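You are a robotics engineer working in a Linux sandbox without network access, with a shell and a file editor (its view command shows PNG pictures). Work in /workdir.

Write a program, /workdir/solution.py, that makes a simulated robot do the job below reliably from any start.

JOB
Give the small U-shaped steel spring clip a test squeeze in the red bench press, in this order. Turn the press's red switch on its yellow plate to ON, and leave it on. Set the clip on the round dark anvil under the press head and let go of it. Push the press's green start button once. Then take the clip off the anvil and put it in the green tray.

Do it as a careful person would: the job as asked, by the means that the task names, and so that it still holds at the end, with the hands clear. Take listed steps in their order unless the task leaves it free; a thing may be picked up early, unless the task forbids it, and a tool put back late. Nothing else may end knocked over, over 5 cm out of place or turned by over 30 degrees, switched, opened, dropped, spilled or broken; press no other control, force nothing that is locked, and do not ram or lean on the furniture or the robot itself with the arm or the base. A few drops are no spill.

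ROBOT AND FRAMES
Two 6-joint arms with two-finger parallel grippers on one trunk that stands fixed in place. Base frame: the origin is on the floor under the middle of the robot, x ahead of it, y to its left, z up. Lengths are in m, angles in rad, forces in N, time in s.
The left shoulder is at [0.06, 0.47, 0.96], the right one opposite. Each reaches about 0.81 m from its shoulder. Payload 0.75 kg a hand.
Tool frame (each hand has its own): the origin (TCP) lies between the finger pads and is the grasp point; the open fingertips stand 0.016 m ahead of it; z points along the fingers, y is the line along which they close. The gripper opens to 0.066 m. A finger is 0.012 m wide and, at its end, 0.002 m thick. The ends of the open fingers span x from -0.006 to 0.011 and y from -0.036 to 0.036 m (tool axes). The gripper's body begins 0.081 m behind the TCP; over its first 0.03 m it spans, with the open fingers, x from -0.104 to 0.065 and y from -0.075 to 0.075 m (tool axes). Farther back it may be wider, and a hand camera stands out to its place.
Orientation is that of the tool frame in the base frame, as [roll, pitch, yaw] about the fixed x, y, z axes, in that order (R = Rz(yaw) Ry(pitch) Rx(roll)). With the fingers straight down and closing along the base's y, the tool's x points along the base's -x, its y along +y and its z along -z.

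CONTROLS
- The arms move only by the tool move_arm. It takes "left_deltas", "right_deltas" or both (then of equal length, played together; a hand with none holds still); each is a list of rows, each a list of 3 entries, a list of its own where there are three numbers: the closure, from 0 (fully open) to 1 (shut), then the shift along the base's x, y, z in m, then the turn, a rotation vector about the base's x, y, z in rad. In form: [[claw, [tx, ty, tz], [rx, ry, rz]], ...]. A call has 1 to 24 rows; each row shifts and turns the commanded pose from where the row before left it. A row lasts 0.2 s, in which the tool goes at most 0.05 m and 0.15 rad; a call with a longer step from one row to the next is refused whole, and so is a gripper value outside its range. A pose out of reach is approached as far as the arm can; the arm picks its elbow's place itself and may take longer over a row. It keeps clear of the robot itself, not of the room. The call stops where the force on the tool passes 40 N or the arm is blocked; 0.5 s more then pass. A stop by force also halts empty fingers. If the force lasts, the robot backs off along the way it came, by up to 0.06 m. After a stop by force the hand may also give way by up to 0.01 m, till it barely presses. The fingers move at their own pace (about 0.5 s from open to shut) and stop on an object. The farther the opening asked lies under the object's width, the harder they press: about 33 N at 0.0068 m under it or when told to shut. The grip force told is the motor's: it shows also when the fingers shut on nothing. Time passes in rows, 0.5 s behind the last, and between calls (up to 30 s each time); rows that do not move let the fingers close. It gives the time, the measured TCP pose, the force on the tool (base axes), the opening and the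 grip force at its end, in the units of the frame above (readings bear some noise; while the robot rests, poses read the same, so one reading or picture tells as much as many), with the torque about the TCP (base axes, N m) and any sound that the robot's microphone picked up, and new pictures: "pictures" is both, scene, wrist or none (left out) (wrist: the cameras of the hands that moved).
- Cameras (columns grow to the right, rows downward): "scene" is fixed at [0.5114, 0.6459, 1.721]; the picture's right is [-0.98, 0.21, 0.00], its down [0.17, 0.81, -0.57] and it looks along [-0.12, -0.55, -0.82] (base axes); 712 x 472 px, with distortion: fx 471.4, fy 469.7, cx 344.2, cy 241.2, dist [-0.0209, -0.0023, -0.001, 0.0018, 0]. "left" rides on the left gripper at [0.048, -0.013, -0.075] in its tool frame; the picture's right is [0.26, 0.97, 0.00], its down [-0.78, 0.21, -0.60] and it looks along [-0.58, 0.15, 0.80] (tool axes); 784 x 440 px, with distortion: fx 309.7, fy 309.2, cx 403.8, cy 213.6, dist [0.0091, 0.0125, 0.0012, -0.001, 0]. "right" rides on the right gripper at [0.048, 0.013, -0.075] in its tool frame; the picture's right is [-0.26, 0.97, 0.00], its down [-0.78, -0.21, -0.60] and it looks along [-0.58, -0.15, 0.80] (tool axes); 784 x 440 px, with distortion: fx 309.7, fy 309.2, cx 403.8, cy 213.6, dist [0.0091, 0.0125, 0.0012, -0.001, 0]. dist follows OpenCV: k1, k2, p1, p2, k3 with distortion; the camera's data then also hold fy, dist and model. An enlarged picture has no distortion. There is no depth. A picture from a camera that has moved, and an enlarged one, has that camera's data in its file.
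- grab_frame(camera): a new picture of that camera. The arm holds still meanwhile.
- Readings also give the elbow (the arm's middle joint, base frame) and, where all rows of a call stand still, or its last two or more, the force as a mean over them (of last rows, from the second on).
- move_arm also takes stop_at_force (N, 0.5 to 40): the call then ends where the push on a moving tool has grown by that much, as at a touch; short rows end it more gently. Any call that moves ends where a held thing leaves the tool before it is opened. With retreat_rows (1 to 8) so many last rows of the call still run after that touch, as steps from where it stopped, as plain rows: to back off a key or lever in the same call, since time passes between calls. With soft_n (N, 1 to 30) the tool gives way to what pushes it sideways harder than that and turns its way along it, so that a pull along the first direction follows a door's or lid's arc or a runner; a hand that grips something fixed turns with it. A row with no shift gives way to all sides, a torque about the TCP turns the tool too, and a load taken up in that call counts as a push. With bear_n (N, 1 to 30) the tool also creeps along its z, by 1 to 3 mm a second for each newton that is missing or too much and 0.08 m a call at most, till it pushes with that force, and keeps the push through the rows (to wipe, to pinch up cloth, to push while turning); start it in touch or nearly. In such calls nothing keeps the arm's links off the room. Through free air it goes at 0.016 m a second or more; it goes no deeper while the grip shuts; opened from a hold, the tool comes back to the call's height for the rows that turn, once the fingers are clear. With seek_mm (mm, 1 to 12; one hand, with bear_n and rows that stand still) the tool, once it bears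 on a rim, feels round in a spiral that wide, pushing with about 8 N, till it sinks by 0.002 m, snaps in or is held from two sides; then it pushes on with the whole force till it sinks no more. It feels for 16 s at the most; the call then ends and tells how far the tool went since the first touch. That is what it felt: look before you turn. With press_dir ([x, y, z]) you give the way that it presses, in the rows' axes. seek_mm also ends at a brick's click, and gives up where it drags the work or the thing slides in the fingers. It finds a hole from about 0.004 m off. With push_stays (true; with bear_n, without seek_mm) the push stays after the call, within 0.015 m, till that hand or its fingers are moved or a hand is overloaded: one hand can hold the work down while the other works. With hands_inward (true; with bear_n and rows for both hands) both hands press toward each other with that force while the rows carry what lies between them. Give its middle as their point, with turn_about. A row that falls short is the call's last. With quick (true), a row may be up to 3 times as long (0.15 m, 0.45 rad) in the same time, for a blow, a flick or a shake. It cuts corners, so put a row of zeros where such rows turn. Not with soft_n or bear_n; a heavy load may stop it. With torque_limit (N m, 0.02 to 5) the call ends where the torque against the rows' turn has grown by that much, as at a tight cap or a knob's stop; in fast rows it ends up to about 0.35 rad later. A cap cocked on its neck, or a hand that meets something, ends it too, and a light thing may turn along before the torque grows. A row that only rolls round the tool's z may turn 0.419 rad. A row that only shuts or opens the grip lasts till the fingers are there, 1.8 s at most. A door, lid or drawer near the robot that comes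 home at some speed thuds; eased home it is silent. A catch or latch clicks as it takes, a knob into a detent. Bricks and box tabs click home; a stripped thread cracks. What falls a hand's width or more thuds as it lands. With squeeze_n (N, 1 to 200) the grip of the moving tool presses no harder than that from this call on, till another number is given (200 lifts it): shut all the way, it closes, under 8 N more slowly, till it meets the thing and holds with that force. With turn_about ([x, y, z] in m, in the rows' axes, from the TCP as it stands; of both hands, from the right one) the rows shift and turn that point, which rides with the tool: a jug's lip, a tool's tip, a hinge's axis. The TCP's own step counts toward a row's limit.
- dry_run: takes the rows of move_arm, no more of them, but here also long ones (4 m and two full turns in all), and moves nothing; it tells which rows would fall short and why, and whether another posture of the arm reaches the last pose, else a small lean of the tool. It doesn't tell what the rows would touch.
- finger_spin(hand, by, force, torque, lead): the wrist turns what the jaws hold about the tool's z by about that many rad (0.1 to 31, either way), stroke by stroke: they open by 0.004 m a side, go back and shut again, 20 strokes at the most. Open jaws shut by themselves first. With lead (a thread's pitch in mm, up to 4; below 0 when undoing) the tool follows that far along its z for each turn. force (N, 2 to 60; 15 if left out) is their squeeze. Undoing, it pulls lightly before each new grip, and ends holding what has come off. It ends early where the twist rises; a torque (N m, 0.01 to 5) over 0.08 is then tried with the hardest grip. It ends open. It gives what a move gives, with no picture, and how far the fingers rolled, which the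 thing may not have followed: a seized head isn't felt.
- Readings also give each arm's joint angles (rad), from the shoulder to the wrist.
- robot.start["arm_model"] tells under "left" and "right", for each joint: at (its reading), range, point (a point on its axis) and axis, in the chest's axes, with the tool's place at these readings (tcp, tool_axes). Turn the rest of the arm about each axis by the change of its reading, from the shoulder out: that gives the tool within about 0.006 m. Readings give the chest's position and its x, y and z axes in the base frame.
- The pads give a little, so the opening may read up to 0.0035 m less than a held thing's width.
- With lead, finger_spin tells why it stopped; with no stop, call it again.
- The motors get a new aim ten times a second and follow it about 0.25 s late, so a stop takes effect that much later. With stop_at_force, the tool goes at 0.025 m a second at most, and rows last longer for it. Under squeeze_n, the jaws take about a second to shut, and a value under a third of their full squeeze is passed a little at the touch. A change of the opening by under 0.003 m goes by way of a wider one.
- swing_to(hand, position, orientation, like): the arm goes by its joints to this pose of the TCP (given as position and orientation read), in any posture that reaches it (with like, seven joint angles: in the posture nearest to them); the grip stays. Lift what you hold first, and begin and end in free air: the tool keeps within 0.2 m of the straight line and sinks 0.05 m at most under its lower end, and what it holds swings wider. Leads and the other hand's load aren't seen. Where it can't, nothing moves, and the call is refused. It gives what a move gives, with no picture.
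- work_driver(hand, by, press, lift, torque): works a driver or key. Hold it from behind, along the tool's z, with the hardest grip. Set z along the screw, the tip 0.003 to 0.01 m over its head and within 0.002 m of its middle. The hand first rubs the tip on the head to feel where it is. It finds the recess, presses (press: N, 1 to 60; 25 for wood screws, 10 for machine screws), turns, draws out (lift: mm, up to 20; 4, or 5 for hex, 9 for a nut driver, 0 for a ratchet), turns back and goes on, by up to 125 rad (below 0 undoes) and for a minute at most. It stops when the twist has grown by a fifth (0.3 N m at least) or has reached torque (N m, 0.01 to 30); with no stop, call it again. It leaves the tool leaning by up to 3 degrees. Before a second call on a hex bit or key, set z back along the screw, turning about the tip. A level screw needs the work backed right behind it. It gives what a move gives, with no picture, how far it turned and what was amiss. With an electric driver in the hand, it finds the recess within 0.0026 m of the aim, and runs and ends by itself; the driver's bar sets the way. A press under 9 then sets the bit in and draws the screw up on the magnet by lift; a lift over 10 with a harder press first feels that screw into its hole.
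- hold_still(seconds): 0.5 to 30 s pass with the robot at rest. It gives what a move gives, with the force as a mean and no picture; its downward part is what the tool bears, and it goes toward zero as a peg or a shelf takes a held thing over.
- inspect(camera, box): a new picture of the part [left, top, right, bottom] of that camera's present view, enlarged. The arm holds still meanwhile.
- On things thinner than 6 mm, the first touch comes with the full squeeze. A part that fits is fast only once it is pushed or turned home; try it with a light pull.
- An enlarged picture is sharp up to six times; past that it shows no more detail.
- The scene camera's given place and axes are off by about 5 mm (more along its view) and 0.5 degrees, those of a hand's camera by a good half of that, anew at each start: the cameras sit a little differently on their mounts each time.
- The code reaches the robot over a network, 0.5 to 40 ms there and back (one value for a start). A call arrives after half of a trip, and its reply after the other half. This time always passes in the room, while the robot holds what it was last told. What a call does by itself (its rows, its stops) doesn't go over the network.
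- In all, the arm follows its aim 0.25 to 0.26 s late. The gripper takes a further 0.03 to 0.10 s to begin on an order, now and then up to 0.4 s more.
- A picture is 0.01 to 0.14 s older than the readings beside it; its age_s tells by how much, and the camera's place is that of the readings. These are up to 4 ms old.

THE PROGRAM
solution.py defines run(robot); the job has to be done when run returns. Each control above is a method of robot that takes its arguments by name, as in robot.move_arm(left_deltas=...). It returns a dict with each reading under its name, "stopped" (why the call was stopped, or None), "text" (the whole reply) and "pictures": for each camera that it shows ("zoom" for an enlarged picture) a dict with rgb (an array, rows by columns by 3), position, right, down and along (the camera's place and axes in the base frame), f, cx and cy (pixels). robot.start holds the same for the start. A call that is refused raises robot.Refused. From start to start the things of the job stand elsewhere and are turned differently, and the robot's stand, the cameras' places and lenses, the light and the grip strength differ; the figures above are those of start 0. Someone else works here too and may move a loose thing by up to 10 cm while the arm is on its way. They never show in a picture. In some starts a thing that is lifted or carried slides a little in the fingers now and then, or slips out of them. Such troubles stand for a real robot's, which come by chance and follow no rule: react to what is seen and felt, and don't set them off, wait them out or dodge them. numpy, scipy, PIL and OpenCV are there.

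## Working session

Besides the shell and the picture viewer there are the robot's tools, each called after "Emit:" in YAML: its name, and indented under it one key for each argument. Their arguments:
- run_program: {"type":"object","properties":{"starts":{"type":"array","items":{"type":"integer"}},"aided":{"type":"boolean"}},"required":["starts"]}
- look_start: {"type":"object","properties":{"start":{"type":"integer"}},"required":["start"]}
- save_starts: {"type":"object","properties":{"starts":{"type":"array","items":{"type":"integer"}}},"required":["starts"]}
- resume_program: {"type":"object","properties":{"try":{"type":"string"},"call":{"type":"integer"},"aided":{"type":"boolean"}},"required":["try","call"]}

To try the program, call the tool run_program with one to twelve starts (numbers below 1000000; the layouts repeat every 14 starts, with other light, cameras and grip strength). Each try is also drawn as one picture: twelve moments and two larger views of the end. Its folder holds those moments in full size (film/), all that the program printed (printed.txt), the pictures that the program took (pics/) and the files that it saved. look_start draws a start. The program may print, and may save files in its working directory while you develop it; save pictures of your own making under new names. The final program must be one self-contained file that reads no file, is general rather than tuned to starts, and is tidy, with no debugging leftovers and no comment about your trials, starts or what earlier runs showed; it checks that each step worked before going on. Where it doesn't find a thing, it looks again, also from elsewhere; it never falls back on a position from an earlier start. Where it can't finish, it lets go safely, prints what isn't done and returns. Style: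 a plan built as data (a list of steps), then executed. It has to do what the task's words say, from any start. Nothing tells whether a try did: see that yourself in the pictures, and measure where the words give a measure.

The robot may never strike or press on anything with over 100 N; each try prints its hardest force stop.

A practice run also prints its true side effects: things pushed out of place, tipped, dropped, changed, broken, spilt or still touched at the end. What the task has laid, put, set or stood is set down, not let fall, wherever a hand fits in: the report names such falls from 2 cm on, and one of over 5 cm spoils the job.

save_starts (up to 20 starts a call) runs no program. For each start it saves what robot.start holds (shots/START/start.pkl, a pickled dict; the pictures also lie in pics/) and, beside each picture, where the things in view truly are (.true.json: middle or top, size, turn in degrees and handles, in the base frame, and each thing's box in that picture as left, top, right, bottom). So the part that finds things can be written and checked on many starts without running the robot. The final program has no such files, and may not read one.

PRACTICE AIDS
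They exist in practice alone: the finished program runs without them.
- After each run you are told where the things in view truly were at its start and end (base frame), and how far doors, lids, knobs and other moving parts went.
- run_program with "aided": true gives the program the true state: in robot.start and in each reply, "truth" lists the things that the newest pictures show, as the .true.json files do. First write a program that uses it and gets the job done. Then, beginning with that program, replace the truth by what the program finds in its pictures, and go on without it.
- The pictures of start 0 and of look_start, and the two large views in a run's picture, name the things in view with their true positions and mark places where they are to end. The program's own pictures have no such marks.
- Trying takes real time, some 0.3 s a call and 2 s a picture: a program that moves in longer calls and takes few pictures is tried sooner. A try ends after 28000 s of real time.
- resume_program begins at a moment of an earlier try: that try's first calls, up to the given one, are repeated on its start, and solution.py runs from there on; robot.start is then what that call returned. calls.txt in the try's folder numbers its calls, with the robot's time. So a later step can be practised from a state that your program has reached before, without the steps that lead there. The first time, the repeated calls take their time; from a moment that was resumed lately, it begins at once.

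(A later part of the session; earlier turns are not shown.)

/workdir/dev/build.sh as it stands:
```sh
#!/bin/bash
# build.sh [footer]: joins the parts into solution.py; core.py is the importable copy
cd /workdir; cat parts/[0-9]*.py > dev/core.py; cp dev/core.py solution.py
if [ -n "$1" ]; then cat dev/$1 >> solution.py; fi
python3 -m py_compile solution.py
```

Emit:
run_program:
  starts: [106,109,102,110,105]
  aided: true

```text
start 106: the program ran to its end; ended at 208 s after 125 calls; force stops 0; side effects: none; picture: runs/030_start106/film.png
truly, at the start (base frame, m): rivet press power switch middle [0.447, -0.005, 0.9], turned to 0.0 degrees (shut 0.0, open 90.0); u-shaped spacer middle [0.46, 0.218, 0.881], turned -1.0 degrees; rivet anvil top [0.56, -0.07, 0.96], turned -90.0 degrees; rivet press start button middle [0.453, -0.075, 0.893], slid to -0.0 (shut 0.0, open 0.004); kit tray top [0.604, 0.487, 0.864], turned -116.0 degrees; rivet snap middle [0.56, -0.07, 1.101], slid to 0.0 (shut 0.0, open 0.054)
truly, at the end (base frame, m): rivet press power switch middle [0.447, -0.005, 0.9], turned to 90.0 degrees (shut 0.0, open 90.0); u-shaped spacer middle [0.6, 0.488, 0.885], turned -11.0 degrees; rivet anvil top [0.56, -0.07, 0.96], turned -90.0 degrees; rivet press start button middle [0.453, -0.075, 0.893], slid to -0.0 (shut 0.0, open 0.004); kit tray top [0.604, 0.487, 0.864], turned -117.0 degrees
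truly, parts that move: rivet press power switch turns from 0 (shut) to 90 (open) degrees: 0 at the start, 0 to 90 on the way, 90 at the end; rivet press start button slides from 0 (shut) to 4 (open) mm: -0 at the start, -0 to 4 on the way, -0 at the end; rivet snap slides from 0 (shut) to 54 (open) mm: 0 at the start, 0 to 52.3 on the way, 0 at the end; hinge leaves drawer slides from 0 (shut) to 368 (open) mm: 0 at the start, 0 to 0 on the way, 0 at the end; u bolts drawer slides from 0 (shut) to 368 (open) mm: 0 at the start, 0 to 0 on the way, 0 at the end
Done.

start 109: the program ran to its end; ended at 272 s after 160 calls; force stops 1, the hardest at 40 N; side effects: none; picture: runs/030_start109/film.png
truly, at the start (base frame, m): rivet press power switch middle [0.397, -0.105, 0.9], turned to 0.0 degrees (shut 0.0, open 90.0); u-shaped spacer middle [0.563, 0.146, 0.881], turned -26.0 degrees; rivet anvil top [0.51, -0.17, 0.96], turned -90.0 degrees; rivet press start button middle [0.403, -0.175, 0.893], slid to -0.0 (shut 0.0, open 0.004); kit tray top [0.773, 0.32, 0.864], turned 0.0 degrees; rivet snap middle [0.51, -0.17, 1.101], slid to 0.0 (shut 0.0, open 0.054)
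truly, at the end (base frame, m): rivet press power switch middle [0.397, -0.105, 0.9], turned to 90.0 degrees (shut 0.0, open 90.0); u-shaped spacer middle [0.691, 0.328, 0.885], turned -180.0 degrees; rivet anvil top [0.51, -0.17, 0.96], turned -90.0 degrees; rivet press start button middle [0.403, -0.175, 0.893], slid to -0.0 (shut 0.0, open 0.004); kit tray top [0.773, 0.32, 0.864], turned 0.0 degrees; rivet snap middle [0.51, -0.17, 1.101], slid to 0.0 (shut 0.0, open 0.054)
truly, parts that move: rivet press power switch turns from 0 (shut) to 90 (open) degrees: 0 at the start, 0 to 90 on the way, 90 at the end; rivet press start button slides from 0 (shut) to 4 (open) mm: -0 at the start, -0 to 3.3 on the way, -0 at the end; rivet snap slides from 0 (shut) to 54 (open) mm: 0 at the start, 0 to 52.3 on the way, 0 at the end; hinge leaves drawer slides from 0 (shut) to 368 (open) mm: 0 at the start, 0 to 0 on the way, 0 at the end; u bolts drawer slides from 0 (shut) to 368 (open) mm: 0 at the start, 0 to 0 on the way, 0 at the end
Trouble, trying to set the clip on the anvil: the clip has slipped.
Done.

start 102: the program ran to its end; ended at 766 s after 515 calls; force stops 0; side effects: none; picture: runs/030_start102/film.png
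truly, at the start (base frame, m): rivet press power switch middle [0.297, -0.155, 0.9], turned to 0.0 degrees (shut 0.0, open 90.0); u-shaped spacer middle [0.384, 0.006, 0.881], turned 113.0 degrees; rivet anvil top [0.41, -0.22, 0.96], turned -90.0 degrees; rivet press start button middle [0.303, -0.225, 0.893], slid to -0.0 (shut 0.0, open 0.004); kit tray top [0.576, 0.252, 0.864], turned -167.0 degrees; rivet snap middle [0.41, -0.22, 1.101], slid to 0.0 (shut 0.0, open 0.054); oil dip pot middle [0.649, 0.6, 0.905], turned -90.0 degrees; kit tray middle [0.576, 0.252, 0.895], turned -167.0 degrees; paint rag middle [0.323, 0.822, 0.878]; hinge leaves drawer middle [0.388, -0.15, 0.701], slid to 0.0 (shut 0.0, open 0.368)
truly, at the end (base frame, m): rivet press power switch middle [0.297, -0.155, 0.9], turned to 90.0 degrees (shut 0.0, open 90.0); u-shaped spacer middle [0.573, 0.247, 0.885], turned 163.0 degrees; rivet anvil top [0.41, -0.22, 0.96], turned -90.0 degrees; rivet press start button middle [0.303, -0.225, 0.893], slid to -0.0 (shut 0.0, open 0.004); kit tray top [0.576, 0.252, 0.864], turned -167.0 degrees; rivet snap middle [0.41, -0.22, 1.101], slid to 0.0 (shut 0.0, open 0.054)
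truly, parts that move: rivet press power switch turns from 0 (shut) to 90 (open) degrees: 0 at the start, 0 to 90 on the way, 90 at the end; rivet press start button slides from 0 (shut) to 4 (open) mm: -0 at the start, -0 to 4 on the way, -0 at the end; rivet snap slides from 0 (shut) to 54 (open) mm: 0 at the start, 0 to 0 on the way, 0 at the end; hinge leaves drawer slides from 0 (shut) to 368 (open) mm: 0 at the start, 0 to 0 on the way, 0 at the end; u bolts drawer slides from 0 (shut) to 368 (open) mm: 0 at the start, 0 to 0 on the way, 0 at the end
Trouble, trying to set the clip on the anvil: the right arm was stopped in row 6 (right hand): the held thing left the tool; the commanded pose is now the measured one.
Trouble, trying to set the clip on the anvil: the clip is not to be seen.
Trouble, trying to set the clip on the anvil: the clip is not to be seen.
Trouble, trying to set the clip on the anvil: the clip is not to be seen.
Trouble, trying to set the clip on the anvil: the clip is not to be seen.
Trouble, trying to set the clip on the anvil: the clip is not where it should be.
Trouble, trying to set the clip on the anvil: the clip is not to be seen.
Trouble, trying to set the clip on the anvil: the clip is not to be seen.
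Trouble, trying to set the clip on the anvil: the clip is not to be seen.
Trouble, trying to set the clip on the anvil: the clip is not where it should be.
Not done: the squeeze (the button clicked, but the ram was not seen to come down).

start 110: the program ran to its end; ended at 237 s after 137 calls; force stops 0; side effects: none; picture: runs/030_start110/film.png
truly, at the start (base frame, m): rivet press power switch middle [0.397, -0.155, 0.9], turned to 0.0 degrees (shut 0.0, open 90.0); u-shaped spacer middle [0.508, -0.041, 0.881], turned -50.0 degrees; rivet anvil top [0.51, -0.22, 0.96], turned -90.0 degrees; rivet press start button middle [0.403, -0.225, 0.893], slid to -0.0 (shut 0.0, open 0.004); kit tray top [0.544, 0.201, 0.864], turned 51.0 degrees; rivet snap middle [0.51, -0.22, 1.101], slid to 0.0 (shut 0.0, open 0.054); kit tray middle [0.544, 0.201, 0.895], turned 51.0 degrees; paint rag middle [0.423, 0.822, 0.878]
truly, at the end (base frame, m): rivet press power switch middle [0.397, -0.155, 0.9], turned to 90.0 degrees (shut 0.0, open 90.0); u-shaped spacer middle [0.55, 0.196, 0.885], turned -24.0 degrees; rivet anvil top [0.51, -0.22, 0.96], turned -90.0 degrees; rivet press start button middle [0.403, -0.225, 0.893], slid to -0.0 (shut 0.0, open 0.004); kit tray top [0.544, 0.201, 0.864], turned 51.0 degrees; rivet snap middle [0.51, -0.22, 1.101], slid to 0.0 (shut 0.0, open 0.054)
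truly, parts that move: rivet press power switch turns from 0 (shut) to 90 (open) degrees: 0 at the start, 0 to 90 on the way, 90 at the end; rivet press start button slides from 0 (shut) to 4 (open) mm: -0 at the start, -0 to 4 on the way, -0 at the end; rivet snap slides from 0 (shut) to 54 (open) mm: 0 at the start, 0 to 52.3 on the way, 0 at the end; hinge leaves drawer slides from 0 (shut) to 368 (open) mm: 0 at the start, 0 to 0 on the way, 0 at the end; u bolts drawer slides from 0 (shut) to 368 (open) mm: 0 at the start, 0 to 0 on the way, 0 at the end
Done.

start 105: the program ran to its end; ended at 120 s after 85 calls; force stops 0; side effects: none; picture: runs/030_start105/film.png
truly, at the start (base frame, m): rivet press power switch middle [0.397, -0.155, 0.9], turned to 0.0 degrees (shut 0.0, open 90.0); u-shaped spacer middle [0.561, -0.056, 0.881], turned 70.0 degrees; rivet anvil top [0.51, -0.22, 0.96], turned -90.0 degrees; rivet press start button middle [0.403, -0.225, 0.893], slid to -0.0 (shut 0.0, open 0.004); kit tray top [0.631, 0.297, 0.864], turned 175.0 degrees; rivet snap middle [0.51, -0.22, 1.101], slid to 0.0 (shut 0.0, open 0.054)
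truly, at the end (base frame, m): rivet press power switch middle [0.397, -0.155, 0.9], turned to 90.0 degrees (shut 0.0, open 90.0); u-shaped spacer middle [0.398, 0.157, 0.882], turned 45.0 degrees; rivet anvil top [0.51, -0.22, 0.96], turned -90.0 degrees; rivet press start button middle [0.403, -0.225, 0.893], slid to -0.0 (shut 0.0, open 0.004); kit tray top [0.631, 0.297, 0.864], turned 175.0 degrees; rivet snap middle [0.51, -0.22, 1.101], slid to 0.0 (shut 0.0, open 0.054)
truly, parts that move: rivet press power switch turns from 0 (shut) to 90 (open) degrees: 0 at the start, 0 to 90 on the way, 90 at the end; rivet press start button slides from 0 (shut) to 4 (open) mm: -0 at the start, -0 to -0 on the way, -0 at the end; rivet snap slides from 0 (shut) to 54 (open) mm: 0 at the start, 0 to 0 on the way, 0 at the end; hinge leaves drawer slides from 0 (shut) to 368 (open) mm: 0 at the start, 0 to 0 on the way, 0 at the end; u bolts drawer slides from 0 (shut) to 368 (open) mm: 0 at the start, 0 to 0 on the way, 0 at the end
Trouble, trying to set the clip on the anvil: there is no way to set the clip down as it is held.
Trouble, trying to set the clip on the anvil: there is no way to move the clip on from where it is.
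Trouble, trying to set the clip on the anvil: there is no way to move the clip on from where it is.
Trouble, trying to set the clip on the anvil: there is no way to move the clip on from where it is.
Trouble, trying to set the clip on the anvil: there is no way to move the clip on from where it is.
Trouble, trying to set the clip on the anvil: there is no way to move the clip on from where it is.
Trouble, trying to set the clip on the anvil: there is no way to move the clip on from where it is.
Trouble, trying to set the clip on the anvil: there is no way to move the clip on from where it is.
Trouble, trying to set the clip on the anvil: there is no way to move the clip on from where it is.
Trouble, trying to set the clip on the anvil: there is no way to move the clip on from where it is.
Trouble, trying to set the clip on the anvil: there is no way to move the clip on from where it is.
Trouble, trying to set the clip on the anvil: there is no way to move the clip on from where it is.
Not done: set the clip on the anvil; push the start button; wait for the ram to rise; put the clip in the tray; see that the switch is still ON.
```

```bash
cd /workdir; bash dev/build.sh; cmp solution.py dev/core.py && echo "clean build restored"
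```

```text
clean build restored
```

```bash
cd /workdir; echo 105; grep -E "PLAN|==|held|clip #|PRINT|stopped|travel" runs/030_start105/log.txt | cut -c1-200 | sed -n 7,30p;  grep -E "PLAN|==|held|clip #|PRINT|stopped|travel" runs/030_start105/log.txt | cut -c1-200 | tail -12; echo 109; grep -B6 -A3 -E "stopped|slipped" runs/030_start109/log.txt | cut -c1-200
```

```text
105
  28 c8     4.9 ===== turn the switch to ON
  28 c8     4.9 travel right (0.30,-0.28,1.10) h15 d60 q[ 50 -26 114 -18  68  38]
  39 c10   12.2 travel right (0.32,-0.11,0.97) h-11 d45 q[ 72  15 101 -49  67 -76]
  95 c29   37.2 ===== set the clip on the anvil
  97 c30   37.2 PLAN left w18 (0.53,-0.05,0.89) h-19 d35 q[ 55  53  53 -53  37  69] -> (0.39,0.00,0.89) h-105 d35 q[  39   38   83   67   54 -105] tot 8.5 t0.7
  97 c30   37.2 == pick
  97 c30   37.2 travel right (0.24,-0.47,1.17) h0 d90 q[  0 -29  96   0 113   0]
 109 c32   45.2 travel left (0.32,-0.09,1.06) h-45 d50 q[ 70  29  56 -18  59  29]
 121 c34   50.3 travel left (0.48,-0.03,0.94) h-19 d35 q[ 59  40  70 -58  38  76]
 131 c37   54.4 clip #11 left True q 0.43 0.76 119 rest 0 err [0.  1.3 0. ] yaw 0.6 (true [ 51. 164. -79.] 70.0 tilt 0) t1.0
 140 c39   57.6 clip #12 left True q 0.51 0.89 103 rest 0 err [2.1 0.6 0. ] yaw 0.4 (true [ 51. 164. -79.] 70.0 tilt 0) t1.1
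 157 c43   65.8 == put
 157 c43   65.8 travel left (0.41,0.06,0.94) h-105 d35 q[  33   31   86   63   61 -104]
 192 c48   77.0 held #13 True q 0.35 0.80 89 slid [30.7  0.   9. ] [ 0. 31.  0.] t0.4
 192 c48   77.0 PRINT Trouble, trying to set the clip on the anvil: there is no way to set the clip down as it is held.
 192 c48   77.0 == recover
 204 c50   81.5 ===== set the clip on the anvil
 206 c51   81.5 PRINT Trouble, trying to set the clip on the anvil: there is no way to move the clip on from where it is.
 206 c51   81.5 == recover
 209 c52   82.8 ===== set the clip on the anvil
 211 c53   82.8 PRINT Trouble, trying to set the clip on the anvil: there is no way to move the clip on from where it is.
 211 c53   82.8 == recover
 214 c54   84.1 ===== set the clip on the anvil
 216 c55   84.1 PRINT Trouble, trying to set the clip on the anvil: there is no way to move the clip on from where it is.
 252 c69   93.9 == recover
 255 c70   95.3 ===== set the clip on the anvil
 258 c71   95.3 PRINT Trouble, trying to set the clip on the anvil: there is no way to move the clip on from where it is.
 258 c71   95.3 == recover
 263 c73   96.8 PLAN left w18 (0.53,-0.05,0.91) h-20 d4 q[  58   54   69 -122   45  133] -> (0.42,0.14,0.92) h127 d86 q[43 32 70 -1 81 -2] tot 0.0 t0.9
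 263 c73   96.8 == put
 263 c73   96.8 travel left (0.42,0.13,0.99) h127 d86 q[43 31 57 -1 95 -2]
 283 c75  103.8 held #26 True q 0.12 0.58 65 slid [ 0.8 -0.3 -8.9] [ 0.  -0.3  0. ] t0.4
 292 c77  106.5 held #27 True q 0.13 0.61 64 slid [ 1.4 -0.2 -0.6] [0.  0.7 0. ] t0.4
 312 c83  114.6 clip #28 left True q 0.27 0.77 71 rest 3 err [-2.4  2.8 -0.2] yaw 1.1 (true [-112.  377.  -78.] 45.0 tilt 90) t1.0
 315 c84  114.6 travel left (0.24,0.47,1.17) h0 d90 q[  0 -29  96   0 113   0]
 321 c85  119.8 PRINT Not done: set the clip on the anvil; push the start button; wait for the ram to rise; put the clip in the tray; see that the switch is still ON.
109
 157 c37   58.3 clip #12 left True q 0.85 0.88 179 rest 0 err [ 1.6 -0.7  0. ] yaw -0.1 (true [ 53. 316. -79.] -26.0 tilt 0) t1.4
 163 c38   61.7      move_arm l 6 claw 0.00 w 65.9 F [-5.   3.2  3.1] 
 165 c39   62.5      move_arm l 1 claw 0.00 w 65.9 F [-23.7  14.2  -3. ] 
 165 c39   62.5   settled [-0.   1.6  0.5] [-0.   0.1  0.2]
 168 c40   63.6      move_arm l 2 claw 1.00 w 42.9 F [-26.   16.6   0.8] 
 175 c41   66.5      move_arm l 11 claw 1.00 w 6.4 F [-22.8  15.2  -5.9] 
 175 c41   66.5 PRINT Trouble, trying to set the clip on the anvil: the clip has slipped.
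 175 c41   66.5 == recover
 177 c42   67.4      move_arm l 2 claw 1.00 w 0.1 F [-12.9   9.   -6.1] {'stopped': 'stopped in row 2 (left hand): the held thing left the tool; the commanded pose is now the measured one', 'stopped i
 180 c43   69.6      move_arm l 2 claw 0.00 w 65.7 F [ 6.5 -4.   2.8] 
 180 c43   69.6 ===== set the clip on the anvil
 182 c44   69.6 tray [771.5 318.5  -0.2] ['0.92/49'] t2.0
--
 435 c97  160.4 switch #33 44 true 90.0
 435 c97  160.4 ram gap 1.00 true 0.0
 438 c98  162.2      move_arm r 2 claw 1.00 w 0.2 F [1.2 3.1 5.9] 
 443 c99  165.1      move_arm r 12 claw 1.00 w 0.2 F [ -7.9 -11.5   4.7] 
 444 c100 165.8      move_arm r 1 claw 1.00 w 0.2 F [-1.  -2.2 -9. ] 
 444 c100 165.8   settled [-1.  -1.2 -0.4] [0.  0.5 0.1]
 447 c101 167.3      move_arm r 3 claw 1.00 w 0.3 F [-2.1 -0.4  1.6] {'stopped': 'stopped in row 3 (right hand): the force on the tool passed its limit at 40 N (the readings are from after the stop); 
 450 c102 168.6      move_arm r 4 claw 1.00 w 0.0 F [ 6.5 13.1 -6.8] 
 452 c103 169.9      move_arm r 2 claw 0.00 w 65.8 F [ 4.6  7.7 -5.9] 
 454 c104 169.9 press #34 True ['0.73/434'] moved [-0.5 -0.  -0.7] [-0.   0.1  0. ] dq [ 0.4  0.1 -0.3 -2.3  1.6 -4.1] lens [-0.4 -1.9 -3. ] t0.1
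```

```bash
cd /workdir; grep -E "PLAN|==|held|clip #|PRINT|stopped|travel" runs/030_start102/log.txt | cut -c1-170 | sed -n 8,62p
```

```text
  37 c9     8.2 travel right (0.19,-0.27,1.09) h15 d60 q[ 80 -34 119 -27  82  65]
  49 c11   16.2 travel right (0.22,-0.11,0.96) h-10 d45 q[ 86  11 106 -46  76 -66]
 106 c29   39.3 ===== set the clip on the anvil
 110 c30   39.3 PLAN left w44 (0.38,0.01,0.90) h-68 d75 q[ 54  36  70   4  60 -15] -> (0.29,0.16,0.90) h-75 d75 q[ 50   5 118   9  44 -30] tot 5.4 t1.3
 110 c30   39.3 == pick
 110 c30   39.3 travel right (0.24,-0.47,1.17) h0 d90 q[  0 -29  96   0 113   0]
 136 c34   53.3 travel left (0.22,-0.09,1.06) h-45 d50 q[ 81  23  68 -26  59  44]
 150 c36   58.4 travel left (0.37,0.02,0.97) h-68 d75 q[ 53  29  67   4  70 -15]
 161 c38   61.5 clip #11 left True q 0.65 0.78 171 rest 0 err [0.6 2.5 0. ] yaw -0.5 (true [-26. 226. -79.] 113.0 tilt 0) t1.3
 170 c40   64.8 clip #12 left True q 0.90 0.89 183 rest 0 err [0.6 2.5 0. ] yaw -0.6 (true [-26. 226. -79.] 113.0 tilt 0) t1.2
 190 c45   74.0 == put
 190 c45   74.0 travel left (0.29,0.18,0.97) h-75 d75 q[ 49  -4 113   8  58 -30]
 203 c48   78.1 held #13 True q 0.71 0.91 139 slid [1.6 0.  4.1] [ 0.  -2.9 -0. ] t0.4
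 212 c50   80.7 held #14 True q 0.70 0.88 147 slid [-1.9 -0.  -1.8] [ 0.   6.4 -0. ] t0.5
 238 c57   89.9 clip #15 left True q 0.68 0.79 177 rest 0 err [1.4 4.1 0. ] yaw -0.6 (true [-121.  374.  -79.] 106.0 tilt 0) t1.2
 242 c58   89.9 PLAN right w44 (0.29,0.15,0.89) h105 d25 q[  58   47   70   83   42 -105] -> (0.40,-0.22,0.99) h-1 d25 q[ 57   0 128 -87  50 119] tot 2.1 t0.4
 242 c58   89.9 == pick
 242 c58   89.9 travel left (0.24,0.47,1.17) h0 d90 q[  0 -29  96   0 113   0]
 250 c59   95.3 travel right (0.31,0.09,0.93) h105 d25 q[  52   37   84   83   46 -109]
 283 c64  108.1 clip #17 right True q 0.91 0.87 191 rest 0 err [1.7 1.6 0. ] yaw -0.6 (true [-121.  374.  -79.] 106.0 tilt 0) t1.2
 292 c66  111.2 clip #18 right True q 0.84 0.85 187 rest 0 err [1.5 1.4 0. ] yaw -0.7 (true [-121.  374.  -79.] 106.0 tilt 0) t1.3
 309 c69  118.1 == put
 309 c69  118.1 travel right (0.34,-0.22,1.03) h-1 d25 q[ 69  -9 130 -76  61 112]
 319 c70  121.7      move_arm r 6 claw 1.00 w 0.0 F [-3.9 -4.  -1.8] {'stopped': 'stopped in row 6 (right hand): the held thing left the tool; the commanded pose is now t
 319 c70  121.7 PRINT Trouble, trying to set the clip on the anvil: the right arm was stopped in row 6 (right hand): the held thing left the tool; the commanded pose is n
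 319 c70  121.7 == recover
 325 c72  124.0 ===== set the clip on the anvil
 327 c73  124.0 == locate_clip
 331 c75  124.0 clip #21 None False q 0.09 0.47 123 rest 0  t1.1
 338 c77  124.0 clip #23 None False q 0.05 0.42 196 rest 0  t1.5
 342 c78  124.0 == look_by_hand
 343 c78  124.0 travel right (0.24,-0.47,1.17) h0 d90 q[  0 -29  96   0 113   0]
 376 c82  140.1 travel left (0.16,0.27,1.04) h-15 d80 q[ 70 -29 122  -8  82  56]
 392 c85  142.9 clip #26 left False q -0.10 0.33 147 rest 0  t2.8
 401 c87  142.9 clip #28 None False q 0.10 0.49 115 rest 0  t2.0
 409 c89  142.9 clip #30 None False q 0.12 0.51 114 rest 0  t1.2
 416 c91  142.9 clip #32 None False q 0.12 0.49 135 rest 0  t1.2
 420 c92  142.9 == look_by_hand
 420 c92  142.9 travel left (0.24,0.47,1.17) h0 d90 q[  0 -29  96   0 113   0]
 427 c93  152.7 travel right (0.13,0.02,1.02) h15 d70 q[ 89  24  67 -19  84  76]
 450 c98  159.1 clip #35 right False q -0.21 0.29 187 rest 0  t2.1
 457 c100 159.1 clip #37 None False q 0.00 0.40 125 rest 0  t1.4
 461 c101 159.1 == look_by_hand
 461 c101 159.1 travel right (0.24,-0.47,1.17) h0 d90 q[  0 -29  96   0 113   0]
 477 c104 169.6 travel left (0.19,0.43,1.02) h-15 d70 q[ 21 -58 141  -2  77   6]
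 488 c107 171.6 clip #40 left False q -0.06 0.35 133 rest 0  t2.9
 499 c109 171.6 clip #42 None False q -0.20 0.29 179 rest 0  t2.2
 508 c111 171.6 clip #44 None False q -0.02 0.39 165 rest 0  t2.2
 512 c112 171.6 == look_by_hand
 512 c112 171.6 travel left (0.19,0.12,1.04) h-15 d80 q[74  0 95 -9 81 60]
 524 c115 182.1 clip #47 left False q -0.21 0.24 132 rest 0  t2.2
 524 c115 182.1 PRINT Trouble, trying to set the clip on the anvil: the clip is not to be seen.
 524 c115 182.1 == recover
 524 c115 182.1 ===== set the clip on the anvil
 530 c116 182.1 == locate_clip
```

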